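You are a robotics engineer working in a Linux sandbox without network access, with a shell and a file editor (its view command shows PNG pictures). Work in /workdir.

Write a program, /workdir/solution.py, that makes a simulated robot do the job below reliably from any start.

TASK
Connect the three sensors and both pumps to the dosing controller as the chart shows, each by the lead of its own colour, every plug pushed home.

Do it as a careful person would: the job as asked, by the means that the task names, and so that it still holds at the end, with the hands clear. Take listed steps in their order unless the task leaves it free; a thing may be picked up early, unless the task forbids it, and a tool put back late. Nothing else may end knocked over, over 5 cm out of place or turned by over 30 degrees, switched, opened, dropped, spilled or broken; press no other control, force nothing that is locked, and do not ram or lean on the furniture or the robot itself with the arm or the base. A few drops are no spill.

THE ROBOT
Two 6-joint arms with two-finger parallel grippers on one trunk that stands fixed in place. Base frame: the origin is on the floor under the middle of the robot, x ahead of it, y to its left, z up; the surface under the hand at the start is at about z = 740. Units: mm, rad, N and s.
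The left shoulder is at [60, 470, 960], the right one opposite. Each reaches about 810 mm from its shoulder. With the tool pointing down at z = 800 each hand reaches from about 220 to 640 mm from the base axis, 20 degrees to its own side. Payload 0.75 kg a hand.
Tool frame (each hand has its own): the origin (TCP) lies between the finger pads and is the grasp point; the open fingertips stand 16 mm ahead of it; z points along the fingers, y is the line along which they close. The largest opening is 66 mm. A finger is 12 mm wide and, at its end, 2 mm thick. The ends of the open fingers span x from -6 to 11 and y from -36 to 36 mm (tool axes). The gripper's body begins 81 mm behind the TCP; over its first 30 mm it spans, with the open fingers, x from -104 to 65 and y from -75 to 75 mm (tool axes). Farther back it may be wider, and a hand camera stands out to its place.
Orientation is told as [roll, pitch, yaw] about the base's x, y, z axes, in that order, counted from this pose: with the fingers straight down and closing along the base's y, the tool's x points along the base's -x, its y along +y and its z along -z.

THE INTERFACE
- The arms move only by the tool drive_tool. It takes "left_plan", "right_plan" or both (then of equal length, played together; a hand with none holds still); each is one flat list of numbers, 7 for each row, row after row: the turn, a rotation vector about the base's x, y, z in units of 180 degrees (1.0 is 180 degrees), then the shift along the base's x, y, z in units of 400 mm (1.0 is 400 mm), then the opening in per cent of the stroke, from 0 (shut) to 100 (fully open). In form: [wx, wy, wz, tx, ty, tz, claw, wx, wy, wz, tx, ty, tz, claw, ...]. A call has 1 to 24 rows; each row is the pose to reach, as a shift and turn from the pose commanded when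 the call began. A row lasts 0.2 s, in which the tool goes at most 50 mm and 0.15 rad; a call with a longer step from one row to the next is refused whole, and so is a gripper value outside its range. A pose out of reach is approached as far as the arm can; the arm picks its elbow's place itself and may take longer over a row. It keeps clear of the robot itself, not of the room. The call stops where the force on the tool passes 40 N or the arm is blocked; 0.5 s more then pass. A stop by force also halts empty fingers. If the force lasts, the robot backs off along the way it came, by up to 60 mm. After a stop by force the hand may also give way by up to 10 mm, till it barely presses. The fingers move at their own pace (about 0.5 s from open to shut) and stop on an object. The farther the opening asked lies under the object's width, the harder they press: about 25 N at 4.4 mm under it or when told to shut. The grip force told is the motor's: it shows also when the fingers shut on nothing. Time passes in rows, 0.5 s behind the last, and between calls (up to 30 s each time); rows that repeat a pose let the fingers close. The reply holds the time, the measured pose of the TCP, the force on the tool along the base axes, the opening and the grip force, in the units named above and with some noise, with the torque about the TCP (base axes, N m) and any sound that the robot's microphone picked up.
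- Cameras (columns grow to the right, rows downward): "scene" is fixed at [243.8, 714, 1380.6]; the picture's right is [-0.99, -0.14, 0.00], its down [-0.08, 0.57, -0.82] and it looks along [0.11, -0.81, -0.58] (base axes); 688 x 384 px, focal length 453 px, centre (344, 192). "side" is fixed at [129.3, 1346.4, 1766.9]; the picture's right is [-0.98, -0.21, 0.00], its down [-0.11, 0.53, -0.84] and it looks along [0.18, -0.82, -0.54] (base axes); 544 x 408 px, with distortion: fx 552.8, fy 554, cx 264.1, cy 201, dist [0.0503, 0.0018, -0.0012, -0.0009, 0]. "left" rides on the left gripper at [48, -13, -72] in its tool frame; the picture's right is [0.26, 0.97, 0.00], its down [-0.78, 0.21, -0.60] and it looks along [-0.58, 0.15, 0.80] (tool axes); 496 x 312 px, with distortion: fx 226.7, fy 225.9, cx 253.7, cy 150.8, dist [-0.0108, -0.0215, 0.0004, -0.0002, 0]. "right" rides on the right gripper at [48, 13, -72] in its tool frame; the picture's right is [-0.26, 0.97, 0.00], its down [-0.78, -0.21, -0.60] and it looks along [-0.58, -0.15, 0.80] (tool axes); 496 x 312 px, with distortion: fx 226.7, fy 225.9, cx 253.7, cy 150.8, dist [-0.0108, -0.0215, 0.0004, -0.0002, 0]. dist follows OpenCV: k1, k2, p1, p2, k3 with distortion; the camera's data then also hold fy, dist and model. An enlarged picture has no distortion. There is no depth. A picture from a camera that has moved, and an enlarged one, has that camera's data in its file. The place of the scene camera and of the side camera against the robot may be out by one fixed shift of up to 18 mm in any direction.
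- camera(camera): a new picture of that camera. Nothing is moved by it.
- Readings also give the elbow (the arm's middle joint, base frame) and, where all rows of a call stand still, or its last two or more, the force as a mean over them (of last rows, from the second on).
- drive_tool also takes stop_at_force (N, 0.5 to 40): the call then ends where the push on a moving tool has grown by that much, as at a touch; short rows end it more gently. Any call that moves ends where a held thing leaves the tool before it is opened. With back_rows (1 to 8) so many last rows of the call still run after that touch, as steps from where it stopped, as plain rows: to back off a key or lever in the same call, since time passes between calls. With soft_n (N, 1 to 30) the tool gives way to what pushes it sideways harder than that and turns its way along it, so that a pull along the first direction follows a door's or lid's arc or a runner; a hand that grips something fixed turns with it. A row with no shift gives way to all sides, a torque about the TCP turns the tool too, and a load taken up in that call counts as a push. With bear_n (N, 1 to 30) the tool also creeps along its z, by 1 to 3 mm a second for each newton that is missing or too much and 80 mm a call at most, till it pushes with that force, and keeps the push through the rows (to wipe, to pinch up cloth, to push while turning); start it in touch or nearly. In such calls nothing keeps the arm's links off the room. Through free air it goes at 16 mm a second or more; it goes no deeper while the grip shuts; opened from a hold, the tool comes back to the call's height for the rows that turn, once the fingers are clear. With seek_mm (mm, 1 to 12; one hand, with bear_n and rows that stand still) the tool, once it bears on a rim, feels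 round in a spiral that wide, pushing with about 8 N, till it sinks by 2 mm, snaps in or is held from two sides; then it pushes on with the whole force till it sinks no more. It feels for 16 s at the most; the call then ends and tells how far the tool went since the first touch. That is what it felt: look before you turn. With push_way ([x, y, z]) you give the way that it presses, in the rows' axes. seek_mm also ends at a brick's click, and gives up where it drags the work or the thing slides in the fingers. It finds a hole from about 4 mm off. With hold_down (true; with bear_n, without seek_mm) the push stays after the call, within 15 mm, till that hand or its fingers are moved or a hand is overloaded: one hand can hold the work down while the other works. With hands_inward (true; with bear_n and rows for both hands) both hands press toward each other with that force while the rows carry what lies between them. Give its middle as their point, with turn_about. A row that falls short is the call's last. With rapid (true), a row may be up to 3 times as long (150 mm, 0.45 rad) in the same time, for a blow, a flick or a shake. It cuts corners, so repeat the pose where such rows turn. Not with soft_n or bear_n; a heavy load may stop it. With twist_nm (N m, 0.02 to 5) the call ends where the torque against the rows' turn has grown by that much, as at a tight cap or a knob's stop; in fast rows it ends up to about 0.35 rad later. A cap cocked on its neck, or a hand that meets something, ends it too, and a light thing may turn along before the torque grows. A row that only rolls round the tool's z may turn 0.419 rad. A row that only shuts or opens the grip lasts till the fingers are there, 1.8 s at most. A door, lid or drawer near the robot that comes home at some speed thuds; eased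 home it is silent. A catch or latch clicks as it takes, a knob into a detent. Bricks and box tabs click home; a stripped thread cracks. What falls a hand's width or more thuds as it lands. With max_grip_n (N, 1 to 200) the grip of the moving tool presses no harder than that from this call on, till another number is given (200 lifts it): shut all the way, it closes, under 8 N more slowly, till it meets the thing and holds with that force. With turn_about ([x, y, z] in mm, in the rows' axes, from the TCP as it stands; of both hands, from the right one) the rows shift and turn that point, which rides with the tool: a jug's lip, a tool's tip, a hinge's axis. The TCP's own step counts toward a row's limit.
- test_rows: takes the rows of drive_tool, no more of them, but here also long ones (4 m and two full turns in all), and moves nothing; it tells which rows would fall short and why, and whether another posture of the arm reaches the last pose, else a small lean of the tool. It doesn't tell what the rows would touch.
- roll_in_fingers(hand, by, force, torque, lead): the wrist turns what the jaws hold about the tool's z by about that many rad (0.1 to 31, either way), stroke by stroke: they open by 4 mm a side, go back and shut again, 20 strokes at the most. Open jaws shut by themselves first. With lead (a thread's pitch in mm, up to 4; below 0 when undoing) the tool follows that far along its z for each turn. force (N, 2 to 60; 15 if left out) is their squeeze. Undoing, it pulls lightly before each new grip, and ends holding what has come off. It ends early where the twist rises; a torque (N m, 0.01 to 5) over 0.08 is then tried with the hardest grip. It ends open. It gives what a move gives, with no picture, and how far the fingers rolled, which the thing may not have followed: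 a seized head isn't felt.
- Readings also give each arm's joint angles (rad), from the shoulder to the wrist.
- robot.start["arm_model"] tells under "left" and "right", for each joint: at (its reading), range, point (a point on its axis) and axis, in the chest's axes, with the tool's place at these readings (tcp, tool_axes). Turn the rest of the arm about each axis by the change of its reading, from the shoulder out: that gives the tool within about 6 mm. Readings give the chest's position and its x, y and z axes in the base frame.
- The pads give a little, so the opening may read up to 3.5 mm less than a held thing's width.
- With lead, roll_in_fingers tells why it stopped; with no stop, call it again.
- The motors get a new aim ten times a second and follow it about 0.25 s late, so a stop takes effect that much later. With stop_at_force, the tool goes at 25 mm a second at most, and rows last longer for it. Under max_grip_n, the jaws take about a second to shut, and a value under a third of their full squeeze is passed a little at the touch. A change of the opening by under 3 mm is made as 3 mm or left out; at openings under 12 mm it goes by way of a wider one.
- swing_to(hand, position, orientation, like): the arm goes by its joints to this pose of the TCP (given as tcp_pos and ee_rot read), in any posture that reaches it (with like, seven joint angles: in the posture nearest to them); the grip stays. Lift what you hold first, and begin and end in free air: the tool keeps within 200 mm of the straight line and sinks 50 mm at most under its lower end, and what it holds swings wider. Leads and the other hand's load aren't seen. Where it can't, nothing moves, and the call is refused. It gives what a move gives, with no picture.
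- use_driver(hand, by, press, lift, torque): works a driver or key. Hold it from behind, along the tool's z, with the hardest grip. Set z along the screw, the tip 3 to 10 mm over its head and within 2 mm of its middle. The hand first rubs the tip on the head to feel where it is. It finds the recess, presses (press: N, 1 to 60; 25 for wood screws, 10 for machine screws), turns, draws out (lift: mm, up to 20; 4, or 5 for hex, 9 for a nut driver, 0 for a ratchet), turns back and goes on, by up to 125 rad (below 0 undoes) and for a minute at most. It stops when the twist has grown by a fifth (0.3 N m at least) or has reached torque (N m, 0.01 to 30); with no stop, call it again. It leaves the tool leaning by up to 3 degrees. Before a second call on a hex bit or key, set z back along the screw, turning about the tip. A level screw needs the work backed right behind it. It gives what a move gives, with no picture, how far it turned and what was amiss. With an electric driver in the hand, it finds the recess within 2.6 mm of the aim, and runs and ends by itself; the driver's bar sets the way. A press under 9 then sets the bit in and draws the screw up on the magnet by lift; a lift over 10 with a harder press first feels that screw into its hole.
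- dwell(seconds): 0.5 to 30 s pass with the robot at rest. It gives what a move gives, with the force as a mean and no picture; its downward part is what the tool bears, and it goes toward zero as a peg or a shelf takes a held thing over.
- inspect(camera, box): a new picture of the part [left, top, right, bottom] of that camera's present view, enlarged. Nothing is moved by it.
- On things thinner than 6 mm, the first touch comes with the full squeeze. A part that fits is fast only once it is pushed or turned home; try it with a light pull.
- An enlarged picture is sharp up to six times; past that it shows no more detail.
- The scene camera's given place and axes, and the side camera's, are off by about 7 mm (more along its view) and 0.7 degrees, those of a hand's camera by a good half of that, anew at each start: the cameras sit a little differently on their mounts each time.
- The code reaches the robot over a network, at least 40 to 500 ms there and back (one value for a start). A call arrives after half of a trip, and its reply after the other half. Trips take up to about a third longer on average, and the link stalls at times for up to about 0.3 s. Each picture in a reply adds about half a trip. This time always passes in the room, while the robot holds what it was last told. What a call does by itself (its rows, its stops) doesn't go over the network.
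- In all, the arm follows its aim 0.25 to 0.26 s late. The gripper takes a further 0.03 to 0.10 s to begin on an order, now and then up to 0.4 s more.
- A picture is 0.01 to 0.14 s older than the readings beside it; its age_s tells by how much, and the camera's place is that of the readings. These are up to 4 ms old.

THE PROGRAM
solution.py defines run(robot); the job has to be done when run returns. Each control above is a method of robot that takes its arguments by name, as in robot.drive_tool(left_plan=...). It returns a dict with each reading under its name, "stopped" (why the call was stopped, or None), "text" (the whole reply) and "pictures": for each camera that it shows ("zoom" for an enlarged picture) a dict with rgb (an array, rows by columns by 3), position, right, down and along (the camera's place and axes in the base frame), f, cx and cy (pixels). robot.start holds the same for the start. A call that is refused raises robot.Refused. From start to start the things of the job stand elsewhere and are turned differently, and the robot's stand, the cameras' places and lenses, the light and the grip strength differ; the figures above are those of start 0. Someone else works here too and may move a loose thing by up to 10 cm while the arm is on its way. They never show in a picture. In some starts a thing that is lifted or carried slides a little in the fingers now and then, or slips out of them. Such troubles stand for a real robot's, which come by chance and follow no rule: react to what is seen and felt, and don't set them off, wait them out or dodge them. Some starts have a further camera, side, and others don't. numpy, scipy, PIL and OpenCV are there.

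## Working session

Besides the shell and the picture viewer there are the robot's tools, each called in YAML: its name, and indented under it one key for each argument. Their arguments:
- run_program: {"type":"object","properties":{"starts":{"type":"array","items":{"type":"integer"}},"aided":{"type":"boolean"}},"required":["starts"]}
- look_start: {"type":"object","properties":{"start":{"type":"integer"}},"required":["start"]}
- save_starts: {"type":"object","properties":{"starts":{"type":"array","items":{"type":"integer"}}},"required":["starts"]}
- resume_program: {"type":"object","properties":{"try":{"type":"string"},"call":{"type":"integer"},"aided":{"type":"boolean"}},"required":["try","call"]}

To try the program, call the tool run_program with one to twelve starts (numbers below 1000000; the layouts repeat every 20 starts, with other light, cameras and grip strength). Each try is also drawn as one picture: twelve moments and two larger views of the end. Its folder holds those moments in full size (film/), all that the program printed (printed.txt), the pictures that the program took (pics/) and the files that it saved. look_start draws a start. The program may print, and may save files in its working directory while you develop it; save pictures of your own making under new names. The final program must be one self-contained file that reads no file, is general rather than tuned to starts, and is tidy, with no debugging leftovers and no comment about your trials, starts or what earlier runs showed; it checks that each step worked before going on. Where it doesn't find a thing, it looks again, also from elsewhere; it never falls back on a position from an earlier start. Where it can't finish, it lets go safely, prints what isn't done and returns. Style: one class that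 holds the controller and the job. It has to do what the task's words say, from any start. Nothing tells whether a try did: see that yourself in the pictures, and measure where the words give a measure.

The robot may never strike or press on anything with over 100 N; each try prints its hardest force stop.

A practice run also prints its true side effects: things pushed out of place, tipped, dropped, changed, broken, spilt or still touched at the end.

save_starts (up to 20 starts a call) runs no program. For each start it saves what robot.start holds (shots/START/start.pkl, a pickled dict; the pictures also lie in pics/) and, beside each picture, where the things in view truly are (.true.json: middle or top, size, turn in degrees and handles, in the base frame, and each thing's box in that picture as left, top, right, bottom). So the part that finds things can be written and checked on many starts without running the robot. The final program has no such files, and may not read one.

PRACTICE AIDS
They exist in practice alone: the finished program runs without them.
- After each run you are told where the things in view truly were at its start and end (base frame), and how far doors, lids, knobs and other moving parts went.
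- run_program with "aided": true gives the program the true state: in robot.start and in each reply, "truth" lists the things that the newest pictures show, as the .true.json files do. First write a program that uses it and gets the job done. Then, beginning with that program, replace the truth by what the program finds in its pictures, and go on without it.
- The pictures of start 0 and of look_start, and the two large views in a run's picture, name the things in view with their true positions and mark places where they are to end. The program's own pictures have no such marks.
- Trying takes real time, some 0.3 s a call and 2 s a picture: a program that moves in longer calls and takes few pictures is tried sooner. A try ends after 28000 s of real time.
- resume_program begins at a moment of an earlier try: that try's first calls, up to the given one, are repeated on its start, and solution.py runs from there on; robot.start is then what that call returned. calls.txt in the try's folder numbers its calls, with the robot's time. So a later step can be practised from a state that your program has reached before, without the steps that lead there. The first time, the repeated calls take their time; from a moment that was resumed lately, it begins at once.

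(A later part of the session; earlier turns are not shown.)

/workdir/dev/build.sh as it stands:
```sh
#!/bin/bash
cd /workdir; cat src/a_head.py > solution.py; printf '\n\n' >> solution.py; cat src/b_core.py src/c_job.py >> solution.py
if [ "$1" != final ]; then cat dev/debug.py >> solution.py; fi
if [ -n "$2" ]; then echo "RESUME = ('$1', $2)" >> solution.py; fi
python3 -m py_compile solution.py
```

```bash
cd /workdir; sed -n '/^PLAN c370 /,/^PLAN c381/p;/^PLAN c459 /,/^PLAN c471/p' runs/010_start11/dbg.txt | cut -c1-150; grep -E "press|push from|PUSH|!!|INSERT|held" runs/010_start0/dbg.txt | cut -c1-110 | sed -n '/INSERT c1[5-9][0-9] grd/,/INSERT c31/p;/INSERT c38. puc/,+34p'
```

```text
PLAN c370 t511.3 blc right bl(249,-79,746 h-81 q1.00 c0.0*) lean 0 tilt 22 cost 1.0
    move right c371 t513.4 to [248.2 -75.9 805.6] err [-4.4 -4.1 -5.6] [-0.7  1.5  0.7] F [-5.1, -13.4, 2.4] 
  close v69 bl(249,-80,746 h-81 q1.00 c0.0*) 0 28
    move right c373 t514.7 to [248.9 -77.1 787.8] err [ 1.3  2.9 -0.4] [0.4 0.  0.4] F [-5.4, -10.5, 3.9] 
    move right c374 t515.5 to [248.9 -77.1 773.8] err [ 0.  -0.8  1. ] [-0.2  0.1  0.1] F [0.2, 2.9, 3.7] 
    move right c375 t516.3 to [248.9 -77.1 764.8] err [-0.1 -1.5  9.2] [-0.2  0.2  0.1] F [1.1, 1.7, 3.2] 
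    move right c376 t517.1 to [248.9 -77.1 757.8] err [-0.2 -1.9 15.6] [-0.3  0.1  0.1] F [-0.5, -2.1, 4.1] 
    move right c377 t517.9 to [248.9 -77.1 757.8] err [-0.2 -2.  15.5] [-0.3  0.1  0.1] F [-2.2, -1.5, 3.7] 
XX c377 t517.9 pick: something is in the way of the fingers
  jaws 30 -> 30.8 0.1
    move right c379 t521.5 to [239.3 -68.  825.8] err [-4.6 -9.8  5.2] [-2.6  1.1 -0.6] F [1.1, -0.2, -7.0] via
    move right c380 t523.5 to [254.  -78.6 882.3] err [ 5.6 -1.2 18.3] [-1.1 -0.5 -1.5] F [5.8, 12.0, -1.9] 
  table v70 bl(249,-79,746 h-81 q1.00 c0.0*) gr(394,-1,746 h-94 q0.99 c1.0)
PLAN c381 t523.5 blc right bl(249,-79,746 h-81 q1.00 c0.0*) lean 0 tilt 22 cost 1.0
PLAN c459 t634.2 blc left bl(247,-79,746 h-75 q1.00 c0.0*) lean 0 tilt 22 cost 0.9
    move left c460 t635.9 to [246.3 -76.  805.6] err [-4.   3.4  2.8] [-0.5 -0.  -1.9] F [6.5, -17.2, -5.2] 
  close v80 bl(248,-80,745 h-74 q1.00 c0.0*) 0 28
    move left c462 t637.3 to [247.2 -77.2 787.6] err [-1.7  0.8  0.7] [-0.4 -0.   0.1] F [-5.3, 15.6, 4.1] 
    move left c463 t638.3 to [247.2 -77.2 773.6] err [4.8 2.3 0.9] [ 0.2 -0.1  0.1] F [-6.8, 15.2, 4.3] 
    move left c464 t639.3 to [247.2 -77.2 773.6] err [-0.7 -1.4  0.9] [-0.1 -0.3  0. ] F [-1.7, 7.8, 4.1] 
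    move left c465 t640.3 to [247.2 -77.2 764.6] err [-1.4 -1.7  6.7] [-0.1 -0.1 -0.1] F [-0.9, 0.4, 4.3] 
    move left c466 t641.1 to [247.2 -77.2 757.6] err [-1.6 -1.6 13.4] [-0.1 -0.1 -0.1] F [-0.4, -1.2, 4.7] 
    move left c467 t641.9 to [247.2 -77.2 757.6] err [-1.7 -1.5 13.2] [-0.1 -0.  -0.1] F [0.3, -1.9, 4.9] 
XX c467 t641.9 pick: something is in the way of the fingers
  jaws 30 -> 30.8 0.1
    move left c469 t645.3 to [235.  -67.4 823.4] err [ 0.5 -6.9  8.8] [-0.1 -0.6 -0.2] F [3.9, -10.7, -5.0] via
    move left c470 t646.9 to [232.7 -46.7 876.5] err [  8.2 -11.9   5.8] [-0.3 -1.2  1.5] F [-7.2, 21.0, -2.8] 
  table v81 bl(248,-79,746 h-75 q1.00 c0.0*)
PLAN c471 t646.9 blc left bl(248,-79,746 h-75 q1.00 c0.0*) lean 0 tilt 22 cost 0.9
 INSERT c158 grd roll 0
  held v37 q0.89 n1 change [ 0.  -0.1  0.1] [-0.1 -0.7 -0.4]
  push from [-6.5 -0.4  0.8] aim (0, 0.2)
   press c166 f0 want [-3.5  0.   0.2] tip [-4.8  0.1 -0.7] F [-10.5, 9.0, 1.9]
   press c167 f0 want [-1.8  0.   0.2] tip [-3.2 -0.2 -1. ] F [-10.2, 8.2, 1.9]
   press c168 f0 want [-0.2  0.   0.2] tip [-0.8 -0.  -1.3] F [-11.6, 7.2, 2.1]
   press c169 f0 want [ 2.2 -0.   0.2] tip [ 1.2  1.  -0.8] F [-11.1, 7.0, 1.9]
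   press c170 f0 want [ 4.2 -0.   0.2] tip [ 2.   0.4 -0.7] F [-13.3, 7.8, 3.2]
   press c171 f4 want [ 3.2 -0.3  0.9] tip [3.8 0.1 0.7] F [7.1, -7.2, -6.4]
   press c172 f4 want [ 5.  -0.3  0.9] tip [ 4.9 -0.   0.6] F [-15.0, 8.5, 2.6]
   press c173 f4 want [ 7.4 -0.   0.6] tip [ 7.9 -0.   0.6] F [-11.4, 5.5, 3.5]
   press c174 f4 want [10.4 -0.   0.6] tip [ 9.  -0.2  0.4] F [-18.8, 9.7, 5.2]
   press c175 f4 want [11.5 -0.2  0.4] tip [ 9.4 -0.1  0.4] F [-20.5, 10.1, 6.3]
   press c176 f10 want [11.9 -0.1  0.4] tip [10.9 -0.4 -0. ] F [-26.5, 12.9, 8.8]
  !! c177 t318.6 ['heard: snap']
   press c177 f10 want [13.4 -0.4 -0. ] tip [14.6 -0.3 -0. ] F [-19.2, 7.9, 7.2]
  PUSH True
  held v41 q0.76 n1 change [-2.3 -0.1  0.9] [-0.9 -1.7  0.7]
 INSERT c194 grc roll -20
  held v43 q0.76 n1 change [ 0.3  0.1 -0.5] [-0.1  0.1 -0.3]
  push from [-6.7 -0.  -0.9] aim (0, 0.2)
   press c202 f0 want [-3.7  0.   0.2] tip [-2.9 -0.5  0.7] F [-15.1, 14.3, 2.2]
   press c203 f0 want [ 0.1 -0.   0.2] tip [ 0.7 -1.2  0.8] F [-15.7, 14.1, 2.2]
   press c204 f0 want [ 3.7 -0.   0.2] tip [ 2.4 -1.2 -0.7] F [-20.8, 19.8, 5.3]
   press c205 f0 want [5.4 0.  0.2] tip [ 3.5 -0.3 -0.2] F [5.6, -7.7, -6.7]
   press c206 f0 want [ 6.5 -0.   0.2] tip [ 4.9 -0.3 -0.4] F [-15.2, 13.0, 4.7]
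   press c207 f0 want [ 7.4 -0.3 -0.4] tip [ 5.7 -0.2 -0.5] F [-19.4, 18.9, 5.5]
   press c208 f6 want [ 8.2 -0.2 -0.5] tip [ 9.5 -0.2 -0.4] F [-21.9, 16.5, 6.3]
   press c209 f6 want [12.  -0.2 -0.4] tip [10.9 -0.5 -0.9] F [-29.0, 22.9, 6.6]
   press c210 f6 want [13.4 -0.5 -0.9] tip [11.1 -0.5 -1. ] F [-18.3, 12.1, 8.4]
   press c211 f12 want [13.6 -0.5 -1. ] tip [13.7 -0.7 -1.3] F [-23.8, 15.9, 4.9]
  !! c212 t381.4 ['heard: snap', 'stopped in row 3 (left hand): the force on the tool passed its limit at 40 N
   press c212 f12 want [16.2 -0.7 -1.3] tip [15.6 -0.4 -1.2] F [-5.7, 5.9, 3.5]
  PUSH True
  held v47 q0.96 n1 change [-3.4 -0.1  0.4] [-0.4  0.5  1.7]
 INSERT c228 yed roll 0
  held v49 q0.94 n1 change [-0.1  0.   0.2] [ 0.4  0.1 -0.4]
  push from [-7.8 -0.5  0.5] aim (0, 0.2)
   press c236 f0 want [-4.8  0.   0.2] tip [-5.1 -0.1  0.1] F [-10.1, 5.0, 3.6]
   press c237 f0 want [-2.1  0.   0.2] tip [-2.3 -0.9 -0.6] F [-10.9, 4.9, 3.6]
   press c238 f0 want [ 0.7 -0.   0.2] tip [ 0.5 -1.9 -0.3] F [-11.1, 6.3, 3.1]
   press c239 f0 want [3.5 0.  0.2] tip [ 1.4 -1.3 -0.8] F [-17.0, 6.5, 5.9]
   press c240 f0 want [ 4.4 -0.   0.2] tip [ 1.5 -1.3 -0.9] F [-17.8, 7.6, 6.5]
   press c241 f4 want [2.7 1.1 1.1] tip [ 2.8 -0.  -0. ] F [6.7, -6.3, -7.1]
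   press c242 f4 want [4.  1.1 1.1] tip [2.7 0.  0.3] F [3.8, -4.0, -9.3]
   press c243 f8 want [3.9 1.1 1.1] tip [2.8 0.  0.3] F [0.8, -4.8, -9.4]
   press c244 f10 want [4. 1. 1.] tip [ 2.8 -0.   0.3] F [0.9, -4.7, -8.3]
   press c245 f10 want [4.  1.1 0.9] tip [2.8 0.  0.4] F [-7.2, -0.3, -6.6]
  PUSH False
  held v50 q0.88 n1 change [ 0.1  0.  -0.1] [-0.2  0.5 -0.6]
  push from [-7.5 -1.1  0.4] aim (0, 0.2)
   press c252 f0 want [-4.5  0.   0.2] tip [-3.   1.3  0.5] F [-8.4, 3.4, 4.1]
   press c253 f0 want [0.  0.  0.2] tip [ 0.1 -0.1 -0.9] F [-11.5, 5.1, 2.8]
   press c254 f0 want [3.1 0.  0.2] tip [ 1.9  0.3 -0.5] F [-16.9, 5.3, 6.7]
   press c255 f0 want [4.9 0.  0.2] tip [ 2.   0.3 -0.5] F [-19.1, 6.8, 7.4]
   press c256 f4 want [ 3.2 -0.2  0.8] tip [ 2.   0.2 -0.6] F [-9.6, 1.2, 4.8]
   press c257 f8 want [ 3.2 -0.4  1.4] tip [ 4.6 -0.3  0.3] F [-2.6, -0.2, -10.3]
   press c258 f8 want [ 7.1 -0.3  0.3] tip [ 8.3 -0.2  0.4] F [-15.5, 3.9, 4.0]
   press c259 f8 want [10.8 -0.2  0.4] tip [ 9.9 -0.1  0.2] F [-23.3, 8.3, 7.3]
   press c260 f8 want [12.4 -0.1  0.2] tip [10.2 -0.   0.1] F [-24.4, 8.4, 6.5]
  !! c261 t466.1 ['heard: snap']
   press c261 f14 want [12.7 -0.   0.1] tip [14.8 -0.1 -0.1] F [-22.9, 7.8, 6.4]
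  PUSH True
  held v54 q0.87 n1 change [-2.6 -0.1  1.9] [ 0.1 -0.4 -0.7]
 INSERT c278 yec roll -10
  held v56 q0.77 n1 change [ 0.2  0.1 -0.1] [-0.4 -0.3 -0.3]
  push from [-6.5 -1.8 -0.3] aim (0, 0.2)
   press c286 f0 want [-3.5 -0.   0.2] tip [-2.8 -0.   0.3] F [-11.8, 11.0, 2.4]
   press c287 f0 want [0.2 0.  0.2] tip [ 0.4  0.1 -0.5] F [-13.7, 13.4, 2.5]
   press c288 f0 want [3.4 0.  0.2] tip [2.7 0.  0. ] F [-15.7, 15.6, 3.6]
   press c289 f0 want [5.7 0.  0.2] tip [ 3.  -0.1  0. ] F [-17.0, 15.8, 4.1]
   press c290 f4 want [4.2 0.1 0.3] tip [4.4 0.1 0. ] F [-12.1, 9.3, 4.2]
   press c291 f4 want [6.9 0.1 0. ] tip [ 5.1 -0.1  0.1] F [-18.3, 15.4, 4.6]
   press c292 f10 want [ 7.6 -0.1  0.1] tip [ 9.  -0.2  0.2] F [-17.9, 10.5, 2.0]
   press c293 f10 want [11.5 -0.2  0.2] tip [10.1 -0.2 -0.2] F [-24.0, 17.2, 3.5]
   press c294 f10 want [12.6 -0.2 -0.2] tip [10.4 -0.1 -0.2] F [-25.0, 16.7, 4.1]
   press c295 f16 want [12.9 -0.1 -0.2] tip [10.9 -0.4 -0.1] F [-27.0, 16.2, 3.9]
  !! c296 t526.1 ['heard: snap']
   press c296 f22 want [13.4 -0.4 -0.1] tip [15.2 -0.3 -0.2] F [-27.3, 14.1, 2.1]
  PUSH True
  held v60 q0.96 n1 change [ 0.4 -0.1  1.3] [ 1.1 -3.3  0.3]
 INSERT c312 bld roll 0
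 INSERT c383 puc roll 10
  held v74 q0.71 n30 change [-0.4  0.1 -0. ] [-0.6 -2.8  1.5]
  push from [-8.   1.   0.3] aim (0, 0.2)
   press c391 f0 want [-5.  -0.   0.2] tip [-5.   0.6  0.9] F [-11.9, -12.4, 2.0]
   press c392 f0 want [-2.  -0.   0.2] tip [-2.5 -0.4  0.1] F [-12.4, -12.4, 1.8]
   press c393 f0 want [ 0.5 -0.   0.2] tip [0.8 0.1 0.7] F [-13.0, -12.5, 1.7]
   press c394 f0 want [ 3.8 -0.   0.2] tip [ 3.4  0.3 -0.6] F [-10.3, -8.3, 5.6]
   press c395 f0 want [ 6.4 -0.   0.2] tip [ 3.9  0.7 -0.9] F [-14.1, -12.9, 6.9]
   press c396 f4 want [ 5.1 -0.6  1.1] tip [ 3.8  0.3 -0.7] F [-0.6, 2.5, -5.5]
   press c397 f8 want [ 5.  -0.9  1.8] tip [ 3.8  0.2 -0.5] F [4.9, 10.2, -6.6]
   press c398 f10 want [ 5.  -1.   2.3] tip [ 3.8 -0.3 -0.5] F [0.0, 7.1, -10.0]
   press c399 f10 want [ 5.  -0.7  2.9] tip [ 3.4 -0.7  1.1] F [-15.2, -10.2, -8.6]
  PUSH False
  held v75 q0.75 n30 change [ 0.8 -0.2 -1.3] [0.7 1.3 0.1]
  push from [-6.9 -0.  -2.2] aim (0, 0.2)
   press c406 f0 want [-3.9 -0.   0.2] tip [-2.9 -1.7 -1.1] F [-10.6, -12.4, 2.5]
   press c407 f0 want [0.1 0.  0.2] tip [ 0.5 -0.1 -1.1] F [-13.2, -13.2, 2.6]
   press c408 f0 want [ 3.5 -0.   0.2] tip [ 3.   0.1 -0.6] F [-15.5, -15.0, 3.5]
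   press c409 f0 want [6.  0.  0.2] tip [ 3.9  0.1 -0.8] F [-17.5, -16.7, 4.3]
   press c410 f0 want [ 6.9 -0.   0.2] tip [ 4.9  0.2 -0.9] F [-10.4, -7.8, 6.9]
   press c411 f0 want [ 7.4  0.2 -0.9] tip [ 5.   0.3 -1.2] F [-21.3, -19.7, 8.6]
   press c412 f6 want [ 7.5  0.3 -1.2] tip [ 7.1  0.3 -1.6] F [-22.4, -15.9, 7.1]
   press c413 f6 want [ 9.6  0.3 -1.6] tip [ 7.9  0.7 -2.6] F [-27.9, -20.0, 7.9]
   press c414 f12 want [10.4  0.7 -2.6] tip [ 8.8  1.  -3.6] F [-16.2, -5.3, 10.5]
   press c415 f12 want [11.3  1.  -3.6] tip [ 9.   1.  -3.9] F [-22.9, -12.1, 9.2]
  !! c416 t741.5 ['stopped in row 4 (right hand): the force on the tool passed its limit at 40 N (the readings
   press c416 f18 want [11.5  1.  -3.9] tip [ 8.9  1.2 -4. ] F [-1.8, -1.3, 3.1]
  PUSH False
  held v76 q0.72 n30 change [-2.   0.4  1.8] [-0.7 -2.9 -0.5]
  held v77 q0.73 n30 change [ 0.6 -0.2 -0.9] [ 0.3 -2.9  0.3]
  push from [-7.  -0.3 -0.8] aim (0, -1.0)
   press c427 f0 want [-4.  0. -1.] tip [-5.  -1.1 -0.4] F [-14.0, -12.6, 1.9]
   press c428 f0 want [-2.  0. -1.] tip [-2.5 -0.4 -0.5] F [-14.7, -13.5, 1.4]
   press c429 f0 want [ 0.5 -0.  -1. ] tip [ 0.5 -0.7 -0.6] F [-13.9, -14.6, 2.3]
   press c430 f0 want [ 3.5 -0.  -1. ] tip [ 1.4 -0.2 -0.8] F [-14.4, -13.9, 1.1]
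```

```bash
cd /workdir; wc -l src/* dev/*.py dev/build.sh; cat src/a_head.py
```

```text
   472 src/a_head.py
   294 src/b_core.py
   475 src/c_job.py
    62 dev/ba.py
    76 dev/ba2.py
    43 dev/base.py
    90 dev/debug.py
    26 dev/e1.py
    24 dev/e2.py
    15 dev/e3.py
    57 dev/e4.py
    21 dev/e5.py
    29 dev/e6.py
    21 dev/e7.py
    32 dev/ebase.py
    52 dev/fitarm.py
    29 dev/kin.py
    18 dev/lib.py
    18 dev/montage.py
    16 dev/show.py
    37 dev/tips.py
    56 dev/vis0.py
    93 dev/vis1.py
     5 dev/build.sh
  2061 total
"""Connects the three sensors and both pumps to the dosing controller.

The hand cameras are the only eyes.  The row of coloured socket rings serves to find the
devices and to calibrate each arm; plugs are found, on the table and between the fingers, by
fitting their outline.  Poses are 4 x 4 matrices in the base frame; units are mm, rad and N.
"""
import itertools
from types import SimpleNamespace as Record

import cv2
import numpy as np

DEG = np.pi / 180
X, Y, Z = np.eye(3)
TABLE = 740.0

# The leads, by the chart: hue, the device that each one serves, and the length of its pins.
HUE = {"blue": 222, "yellow": 46, "green": 139, "purple": 269, "red": 3}
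DEVICE = {"blue": "pH sensor", "yellow": "REDOX sensor", "green": "TEMP sensor",
          "purple": "ENZYME pump", "red": "ACID pump"}
PIN = {"blue": 14.0, "yellow": 14.0, "green": 14.0, "purple": 10.0, "red": 10.0}

# The sockets in the frame of their row (x into the devices, y to the left along the row).
SOCKETS = {("blue", "device"): 315.0, ("yellow", "device"): 252.0, ("green", "device"): 189.0,
           ("blue", "controller"): 90.0, ("yellow", "controller"): 45.0,
           ("green", "controller"): 0.0, ("purple", "controller"): -60.0,
           ("red", "controller"): -110.0, ("purple", "device"): -220.0, ("red", "device"): -315.0}
SOCKET_HEIGHT = 45.0
DEVICE_TOP, ROW_HALF_LENGTH = 80.0, 375.0
CHART_BEHIND, CHART_TOP = 100.0, 230.0
RING_RADIUS, RING_OUTER = 10.2, 12.3

# A plug in its own frame (x toward the pin, origin in the middle of its square body).
HALF_LENGTH, HALF_WIDTH, ROUNDING, BOOT = 14.0, 6.97, 2.95, 10.2

# The hand in the tool frame.
FINGERS_DOWN = np.diag([-1.0, 1.0, -1.0, 1.0])
STROKE = 66.0
TIP_CORNER = (8.6, 15.5)
WRIST, FULL_STRETCH = 200.0, 603.0
JOINTS = [0, 1, 3, 4, 5, 6]
SIDE = {"left": 1, "right": -1}


# ---------------------------------------------------------------- geometry

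def rotation(vector):
    return cv2.Rodrigues(np.asarray(vector, float).reshape(3, 1))[0]


def rotation_vector(matrix):
    skew = np.array([matrix[2, 1] - matrix[1, 2], matrix[0, 2] - matrix[2, 0],
                     matrix[1, 0] - matrix[0, 1]]) / 2
    sine = np.linalg.norm(skew)
    return skew * np.arctan2(sine, (np.trace(matrix) - 1) / 2) / max(sine, 1e-12)


def pose(position=(0, 0, 0), roll=0.0, pitch=0.0, yaw=0.0):
    result = np.eye(4)
    result[:3, :3] = rotation(Z * yaw) @ rotation(Y * pitch) @ rotation(X * roll)
    result[:3, 3] = position
    return result


def inverse(frame):
    return np.linalg.inv(frame)


def carried(frame, points):
    return np.asarray(points, float) @ frame[:3, :3].T + frame[:3, 3]


def nudged(frame, change):
    """The frame shifted, and turned about its own origin, by six numbers in the outer axes."""
    result = frame.copy()
    result[:3, 3] += change[:3]
    result[:3, :3] = rotation(change[3:]) @ frame[:3, :3]
    return result


def change_between(start, end):
    return np.r_[end[:3, 3] - start[:3, 3], rotation_vector(end[:3, :3] @ start[:3, :3].T)]


def raised(frame, height):
    return pose(Z * height) @ frame


def heading(frame):
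    return np.arctan2(frame[1, 0], frame[0, 0])


def wrapped(angle):
    return (angle + np.pi) % (2 * np.pi) - np.pi


def angle_about(axis, start, end):
    return np.arctan2(np.linalg.det([axis, start, end]), start @ end - (axis @ start) * (axis @ end))


def grid(xs, ys, zs):
    return np.array(list(itertools.product(xs, ys, zs)), float)


def forward(arm, joints):
    """The tool's pose at these joint angles."""
    chain = np.eye(4)
    for axis, point, turn in zip(arm.axes, arm.points, joints - arm.at):
        link = np.eye(4)
        link[:3, :3] = rotation(axis * turn)
        link[:3, 3] = point - link[:3, :3] @ point
        chain = chain @ link
    return chain @ arm.home


def backward(arm, tool):
    """The joint angles for a pose, in the arm's starting posture; None if out of reach."""
    axes, (_, shoulder, elbow, _, wrist, _) = arm.axes, arm.points
    moved = tool @ inverse(arm.home)
    upper, fore, goal = elbow - shoulder, wrist - elbow, carried(moved, wrist) - shoulder
    cosine = (goal @ goal - upper @ upper - fore @ fore) / (2 * np.sqrt((upper @ upper) * (fore @ fore)))
    if abs(cosine) > 1:
        return None
    turns = np.zeros(6)
    turns[0] = angle_about(axes[0], wrist - shoulder, goal)
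    bend = angle_about(axes[2], upper, fore)
    turns[2] = np.sign(bend) * np.arccos(cosine) - bend
    swing, fold = rotation(axes[0] * turns[0]), rotation(axes[2] * turns[2])
    turns[1] = angle_about(axes[1], upper + fold @ fore, swing.T @ goal)
    rest = (swing @ rotation(axes[1] * turns[1]) @ fold).T @ moved[:3, :3]
    aim = rest @ axes[5]
    bend = angle_about(axes[4], axes[3], axes[5])
    turns[4] = np.sign(bend) * np.arccos(np.clip(aim @ axes[3], -1, 1)) - bend
    nod = rotation(axes[4] * turns[4])
    turns[3] = angle_about(axes[3], nod @ axes[5], aim)
    turns[5] = angle_about(axes[5], axes[4], (rotation(axes[3] * turns[3]) @ nod).T @ rest @ axes[4])
    return wrapped(arm.at + turns)


def hand(position=(0, 0, 0), lean=0.0, tilt=0.0, yaw=0.0):
    """A tool pose with the fingers down, tilted forward, leant sideways and turned (degrees)."""
    return pose(position, roll=lean * DEG, yaw=yaw * DEG) @ pose(pitch=-tilt * DEG) @ FINGERS_DOWN


def grip_on_plug(lean, tilt, shift):
    """The tool's pose in a lying plug's frame, with the fingertips just over the table."""
    sine, cosine = np.sin(tilt * DEG), np.cos(tilt * DEG)
    height = 16 * cosine + max(8.6 * sine, -4 * sine) + (11 * abs(np.sin(lean * DEG)) - 6) / np.cos(lean * DEG)
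    return pose(roll=lean * DEG) @ hand((shift - 1.5 + 2.5 * cosine - 10 * sine, 0, height), tilt=tilt)


def hand_points(opening):
    """Points on the surface of the hand, each with the distance that it has to keep from things."""
    fingers = [(x, side * (opening / 2 + np.interp(z, (-81, -45, 15), (35, 28, 2))), z, np.interp(z, (-45, 0), (4, 0)))
               for z in (15, 5, -5, -15, -30, -45, -60) for side in (1, -1)
               for x in (-5 - 0.15 * (15 - z), 9 + 0.15 * (15 - z))]
    body = np.vstack([grid((-35, 0, 35), np.linspace(-75, 75, 11), (-81, -105)),
                      grid(np.linspace(-104, -48, 5), (-25, 0, 25), (-81, -105, -130)),
                      grid((40, 65), (-28, 0, 28), (-62, -90)),
                      grid((-40, 40), (-40, 40), (-130, -165, -200))])
    return np.vstack([fingers, np.c_[body, np.full(len(body), 5.0)]])


def jacobian(function, values, step=1e-5):
    """How the pose that the function gives changes with each of the values."""
    here = function(values)
    return np.array([change_between(here, function(values + d)) / step
                     for d in np.eye(len(values)) * step]).T


# ---------------------------------------------------------------- pictures

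def white_of(rgb):
    pixels = rgb.reshape(-1, 3)[::7].astype(float)
    bright = pixels.max(1)
    grey = bright - pixels.min(1) < 0.3 * bright
    return np.median(pixels[grey & (bright >= np.percentile(bright[grey], 55))], 0)


def tint(image, colour):
    """How much of the colour each white-balanced pixel has, and whether it is of that hue."""
    a = image[..., 0] - (image[..., 1] + image[..., 2]) / 2
    b = 0.866 * (image[..., 1] - image[..., 2])
    cosine, sine = np.cos(HUE[colour] * DEG), np.sin(HUE[colour] * DEG)
    amount = a * cosine + b * sine
    return amount, (np.abs(b * cosine - a * sine) < 0.36 * amount) & (amount > 0.05)


def coloured(image, colour, saturation=0.27):
    amount, of_hue = tint(image, colour)
    return of_hue & (amount > saturation * image.max(-1))


def project(view, points):
    local = (np.asarray(points, float) - view.camera[:3, 3]) @ view.camera[:3, :3]
    return view.centre + view.f * local[..., :2] / np.maximum(local[..., 2:], 1.0)


def rays(view, pixels):
    """Directions through the pixels, scaled to unit depth."""
    flat = (np.asarray(pixels, float) - view.centre) / view.f
    return flat @ view.camera[:3, :2].T + view.camera[:3, 2]


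def scale_at(view, point):
    """Pixels to a millimetre."""
    return view.f / max((point - view.camera[:3, 3]) @ view.camera[:3, 2], 1.0)


def in_picture(view, pixels, margin=2):
    size = np.array(view.image.shape[1::-1])
    return np.all((pixels >= margin) & (pixels < size - 1 - margin), axis=-1)


def sampled(image, pixels):
    pixels = np.clip(pixels, -1e4, 1e4).astype(np.float32)
    return cv2.remap(image, pixels[..., 0], pixels[..., 1], cv2.INTER_LINEAR,
                     borderMode=cv2.BORDER_REPLICATE)


def edge_slopes(view, points, normals, pivot):
    """How far points move along their picture normals as they are shifted or turned about a pivot."""
    offsets = points - view.camera[:3, 3]
    depth = (offsets @ view.camera[:3, 2])[:, None]
    across = normals @ view.camera[:3, :2].T
    slope = view.f / depth * (across - (across * offsets).sum(1, keepdims=True) / depth * view.camera[:3, 2])
    return np.c_[slope, np.cross(points - pivot, slope)]


def robust_step(slopes, errors, information, drift, tolerance, noise):
    """The change that best explains the errors, given a prior; far outliers count for little."""
    step = np.zeros(len(drift))
    for width in np.array([4, 2, 1, 1]) * tolerance:
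        weights = 1 / (1 + ((errors - slopes @ step) / width) ** 2) ** 2 / noise ** 2
        total = slopes.T @ (slopes * weights[:, None]) + information
        step = np.linalg.solve(total, slopes.T @ (weights * errors) - information @ drift)
    return step, total


def whole_rings(view):
    """Coloured rings with a dark middle, as (colour, pixel, place judged from the size)."""
    found = []
    for colour in HUE:
        mask = coloured(view.image, colour, 0.25).astype(np.uint8)
        contours, tree = cv2.findContours(mask, cv2.RETR_CCOMP, cv2.CHAIN_APPROX_NONE)
        for index, hole in enumerate(contours):
            if tree[0, index, 3] < 0 or len(hole) < 10:
                continue
            rim = contours[tree[0, index, 3]]
            area = cv2.contourArea(rim)
            pixel, diameters, _ = cv2.fitEllipse(rim)
            if (min(diameters) < 7 or not 0.15 < cv2.contourArea(hole) / area < 0.8
                    or abs(np.pi * diameters[0] * diameters[1] / 4 / area - 1) > 0.06
                    or sampled(view.image, np.array([[pixel]])).mean() > 0.6):
                continue
            depth = 2 * RING_OUTER * view.f / max(diameters)
            found.append((colour, np.array(pixel), view.camera[:3, 3] + rays(view, pixel) * depth))
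    return found


def ring_arcs(view, colour, socket, reach):
    """Where the middle of a ring's band is seen: (points of the ring, picture normals, pixels)."""
    angles = np.linspace(0, 2 * np.pi, 48, endpoint=False)
    spokes = np.c_[0 * angles, np.cos(angles), np.sin(angles)]
    step = 0.125
    radii = RING_RADIUS + np.arange(-reach - 3, reach + 3, step)
    pixels = project(view, carried(socket, spokes[:, None] * radii[None, :, None]))
    profiles = sampled(view.image, pixels)
    amounts, good = tint(profiles, colour)[0], coloured(profiles, colour, 0.2)
    near = np.abs(radii - RING_RADIUS) < reach
    hits = []
    for spoke, amount, usable in zip(spokes, amounts, good & near & in_picture(view, pixels).all(1)[:, None]):
        if not usable.any():
            continue
        peak = np.argmax(amount * usable)
        low = np.nonzero(amount < amount[peak] / 2)[0]
        if not (low < peak).any() or not (low > peak).any():
            continue
        first, last = low[low < peak][-1], low[low > peak][0]
        inner = radii[first] + step * (amount[peak] / 2 - amount[first]) / (amount[first + 1] - amount[first])
        outer = radii[last] - step * (amount[peak] / 2 - amount[last]) / (amount[last - 1] - amount[last])
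        if 2.6 < outer - inner < 4.4 + 2.5 / scale_at(view, socket[:3, 3]):
            hits.append(np.r_[spoke, (inner + outer) / 2])
    if len(hits) < 6:
        return np.zeros((0, 3)), np.zeros((0, 2)), np.zeros((0, 2))
    spokes, radii = np.array(hits)[:, :3], np.array(hits)[:, 3:]
    points = carried(socket, spokes * RING_RADIUS)
    along = project(view, carried(socket, spokes * RING_RADIUS + 0.1 * np.cross(X, spokes))) - project(view, points)
    normals = along[:, ::-1] * [1, -1] / np.linalg.norm(along, axis=1, keepdims=True)
    return points, normals, project(view, carried(socket, spokes * radii))


def plug_parts():
    """Surface points of a plug's convex parts: body, boot and the start of the cord."""
    a, b = np.meshgrid(*[np.linspace(0, np.pi / 2, 6)] * 2)
    corner = np.stack([np.cos(a) * np.cos(b), np.sin(a) * np.cos(b), np.sin(b)], -1).reshape(-1, 3)
    corner = (corner - 1) * ROUNDING + [HALF_LENGTH, HALF_WIDTH, HALF_WIDTH]
    angles = np.linspace(0, 2 * np.pi, 24, endpoint=False)

    def circle(behind, radius):
        return np.c_[0 * angles - HALF_LENGTH - behind, radius * np.cos(angles), radius * np.sin(angles)]

    return [np.vstack([corner * signs for signs in grid(*[(1, -1)] * 3)]),
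            np.vstack([circle(0, 4.45), circle(BOOT, 2.9)]),
            np.vstack([circle(BOOT, 2.0), circle(BOOT + 8, 2.4)])]


PLUG_PARTS = plug_parts()


def plug_outline(view, plug, count=70):
    """Points on the outline of a plug's body and boot, and their outward picture normals."""
    pixels = [project(view, carried(plug, part)).astype(np.float32) for part in PLUG_PARTS]
    hulls = [cv2.convexHull(p, returnPoints=False)[:, 0] for p in pixels]
    polygons = [p[hull] for p, hull in zip(pixels, hulls)]
    step = max(cv2.arcLength(polygons[0], True) / count, 0.05)
    points, normals = [], []
    for part in (0, 1):
        corners = PLUG_PARTS[part][hulls[part]]
        sides = np.roll(polygons[part], -1, 0) - polygons[part]
        lengths = np.linalg.norm(sides, axis=1) + 1e-9
        ends = np.cumsum(lengths)
        marks = np.arange(step / 2, ends[-1], step)
        side = np.searchsorted(ends, marks)
        share = (1 - (ends[side] - marks) / lengths[side])[:, None]
        free = np.array([all(cv2.pointPolygonTest(polygons[other], (float(u), float(v)), True) < -step / 2
                             for other in range(3) if other != part)
                         for u, v in polygons[part][side] + sides[side] * share], bool)
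        points.append((corners[side] * (1 - share) + np.roll(corners, -1, 0)[side] * share)[free])
        normals.append((sides[side, ::-1] * [1, -1] / lengths[side, None])[free])
    return carried(plug, np.vstack(points)), np.vstack(normals)


def colour_edges(view, colour, pixels, normals, reach):
    """How far along each normal the colour ends, and whether such an edge is there."""
    half = 5
    offsets = np.arange(-2 * reach - half - 2, 2 * reach + half + 3) / 2
    profiles = sampled(view.image, pixels[:, None] + normals[:, None] * offsets[None, :, None])
    inside = coloured(profiles, colour)
    ends = (inside[:, :-1] & ~inside[:, 1:])[:, half:-half]
    end = np.where(ends, np.abs(offsets[half:-half - 1]), 1e9).argmin(1)
    rows = np.arange(len(pixels))
    window = profiles[rows[:, None], end[:, None] + np.arange(2 * half + 2)]
    contrast = window[:, 0] - window[:, -1]
    axis = contrast - 0.75 * contrast.mean(1, keepdims=True)
    shares = ((window - window[:, -1:]) * axis[:, None]).sum(2) / np.maximum((contrast * axis).sum(1), 1e-6)[:, None]
    found = offsets[end] + (np.clip(shares, 0, 1).sum(1) - 0.5) / 2
    valid = (ends[rows, end] & inside[rows, end] & ~inside[rows, end + 2 * half + 1]
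             & in_picture(view, pixels + normals * found[:, None]))
    return found, valid


def sharp_edges(view, colour, pixels, normals, reach):
    """How far along each normal the sharpest edge lies, and whether it has the colour inside it."""
    offsets = np.arange(-2 * reach - 3, 2 * reach + 4) / 2
    lines = pixels[:, None] + normals[:, None] * offsets[None, :, None]
    along = (normals[:, ::-1] * [1, -1])[:, None]
    profiles = np.mean([sampled(view.image, lines + along * shift) for shift in (-1, 0, 1)], axis=0)
    levels = np.sqrt(profiles)
    change = np.linalg.norm(levels[:, 4:] - levels[:, :-4], axis=2)
    peak = np.argmax(change[:, 1:-1] * np.exp(-0.5 * (offsets[3:-3] / reach) ** 2), axis=1) + 1
    rows = np.arange(len(pixels))
    before, top, after = (change[rows, peak + shift] for shift in (-1, 0, 1))
    found = offsets[peak + 2] + np.clip((after - before) / np.maximum(4 * top - 2 * (before + after), 1e-6), -1, 1) / 2
    edges = pixels + normals * found[:, None]
    inside = coloured(sampled(view.image, (edges - 4 * normals)[None])[0], colour)
    return found, inside & (top > 0.06) & in_picture(view, edges)


def fit_plug(view, colour, guess, spread, plug=None):
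    """A plug's pose from its outline, and the share of the outline that agrees with it.

    The spread tells how far it may be from the guess, along and about its own axes.
    """
    axes = np.kron(np.eye(2), guess[:3, :3])
    information = axes @ np.diag(np.array(spread, float) ** -2) @ axes.T
    plug = guess if plug is None else plug
    for reach in (5, 3, 2, 1.2, 0.8, 0.6, 0.4):
        scale = scale_at(view, plug[:3, 3])
        if not 0.2 < scale < 25:
            return guess, 0.0
        points, normals = plug_outline(view, plug)
        edges = sharp_edges if reach < 1.5 and scale > 3 else colour_edges
        errors, valid = edges(view, colour, project(view, points), normals, max(2, int(reach * scale + 1)))
        slopes = edge_slopes(view, points, normals, plug[:3, 3])
        tolerance = max(0.5, reach * scale / 4)
        step, _ = robust_step(slopes[valid], errors[valid], information, change_between(guess, plug),
                              tolerance, 2 * tolerance)
        plug = nudged(plug, step)
    return plug, np.mean(valid & (np.abs(errors - slopes @ step) < max(0.8, 0.2 * scale)))


def outline_match(view, mask, plug, shifts, band=1.8):
    """For each shift of a plug, the share of its outline with colour inside and none outside."""
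    points, normals = plug_outline(view, plug, 30)
    pixels = project(view, points[None] + shifts[:, None])
    normals = normals * band * scale_at(view, plug[:3, 3])
    return np.mean(sampled(mask, pixels - normals) * (1 - sampled(mask, pixels + normals)), axis=1)


def lying_plugs(view, colour, wanted):
    """The plugs of a colour that lie on the table at places that `wanted` accepts."""
    mask = coloured(view.image, colour, 0.3)
    thickness = cv2.distanceTransform(mask.astype(np.uint8), cv2.DIST_L2, 5)
    rows, columns = np.nonzero((thickness >= cv2.dilate(thickness, np.ones((5, 5)))) & (thickness > 2))
    directions = rays(view, np.c_[columns, rows])
    depths = (TABLE + 7 - view.camera[2, 3]) / np.minimum(directions[:, 2], -0.05)
    places = view.camera[:3, 3] + directions * depths[:, None]
    radii = (thickness[rows, columns] - 0.5) * depths / view.f
    mask, tried, found = mask.astype(np.float32), [], []
    for index in np.argsort(-radii):
        place = places[index]
        if (not 4.3 < radii[index] < 15 or directions[index, 2] > -0.25 or not wanted(place)
                or any(np.linalg.norm(place - other) < 14 for other in tried)):
            continue
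        tried.append(place)
        guesses = []
        for yaw in np.arange(24) * 15 * DEG:
            shifts = grid((-6, -3, 0, 3, 6), (-2, 0, 2), (0,)) @ rotation(Z * yaw).T
            match = outline_match(view, mask, pose(place, yaw=yaw), shifts)
            guesses.append((match.max(), yaw, place + shifts[match.argmax()]))
        guesses.sort(key=lambda guess: -guess[0])
        opposite = next(g for g in guesses if abs(wrapped(g[1] - guesses[0][1])) > 100 * DEG)
        fits = [fit_plug(view, colour, pose(at, yaw=yaw), (8, 8, 3, 0.08, 0.08, 0.3))
                for match, yaw, at in (guesses[0], opposite) if match > 0.35]
        if fits:
            plug, quality = max(fits, key=lambda fit: fit[1])
            if quality > 0.45 and all(np.linalg.norm(plug[:3, 3] - other.pose[:3, 3]) > 12 for other in found):
                found.append(Record(colour=colour, pose=plug, quality=quality,
                                    scale=scale_at(view, plug[:3, 3])))
    return found


def cords_in(view):
    """A mask of all that has the colour of a lead."""
    return np.any([coloured(view.image, colour, 0.35) for colour in HUE], axis=0).astype(np.float32)


def room_beside(view, cords, plug):
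    """Where the fingers fit best beside a lying plug: (how crowded, shift along it, opening)."""
    own = np.zeros(cords.shape, np.uint8)
    for part in PLUG_PARTS:
        cv2.fillConvexPoly(own, cv2.convexHull(project(view, carried(plug, part)).round().astype(np.int32)), 1)
    own = cv2.dilate(own, np.ones((3, 3)), iterations=int(1 + 0.5 * scale_at(view, plug[:3, 3])))
    sides = np.arange(7.5, 24, 1.5)
    points = grid(np.arange(-18, 19, 1.5), np.r_[-sides, sides], (-4,))
    taken = sampled(cords * (1 - own), project(view, carried(plug, points))[None])[0]
    choices = []
    for shift, opening in itertools.product((0, -3, -6, 3), (28, 24, 21)):
        swept = (np.clip((9 - np.abs(points[:, 0] - shift)) / 3, 0, 1)
                 * np.clip((opening / 2 + 6 - np.abs(points[:, 1])) / 3, 0, 1))
        choices.append((taken @ swept / 25 + abs(shift) / 30 + (28 - opening) / 50, shift, opening))
    return min(choices)


def fingertip_rays(views):
    """Directions, in the camera's axes, to the corners of both fingertips, which stay dark in all views."""
    dark = np.all([(v.image.max(2) < 0.55) & (np.ptp(v.image, axis=2) < 0.13) for v in views], axis=0)
    dark = cv2.morphologyEx(dark.astype(np.uint8), cv2.MORPH_OPEN,
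                            cv2.getStructuringElement(cv2.MORPH_ELLIPSE, (5, 5)))
    labels = cv2.connectedComponents(dark)[1]
    view, corners = views[0], []
    for side, border in ((-1, labels[:, :5]), (1, labels[:, -5:])):
        if not border.any():
            return None
        rows, columns = np.nonzero(labels == np.bincount(border[border > 0]).argmax())
        x, y, z = (rays(view, np.c_[columns, rows]) @ view.tool[:3, :3]).T
        best = np.argmax(np.arctan2(x, z) - 0.5 * side * y / np.hypot(x, z))
        corners.append(np.array([x[best], y[best], z[best]]))
    return corners
```

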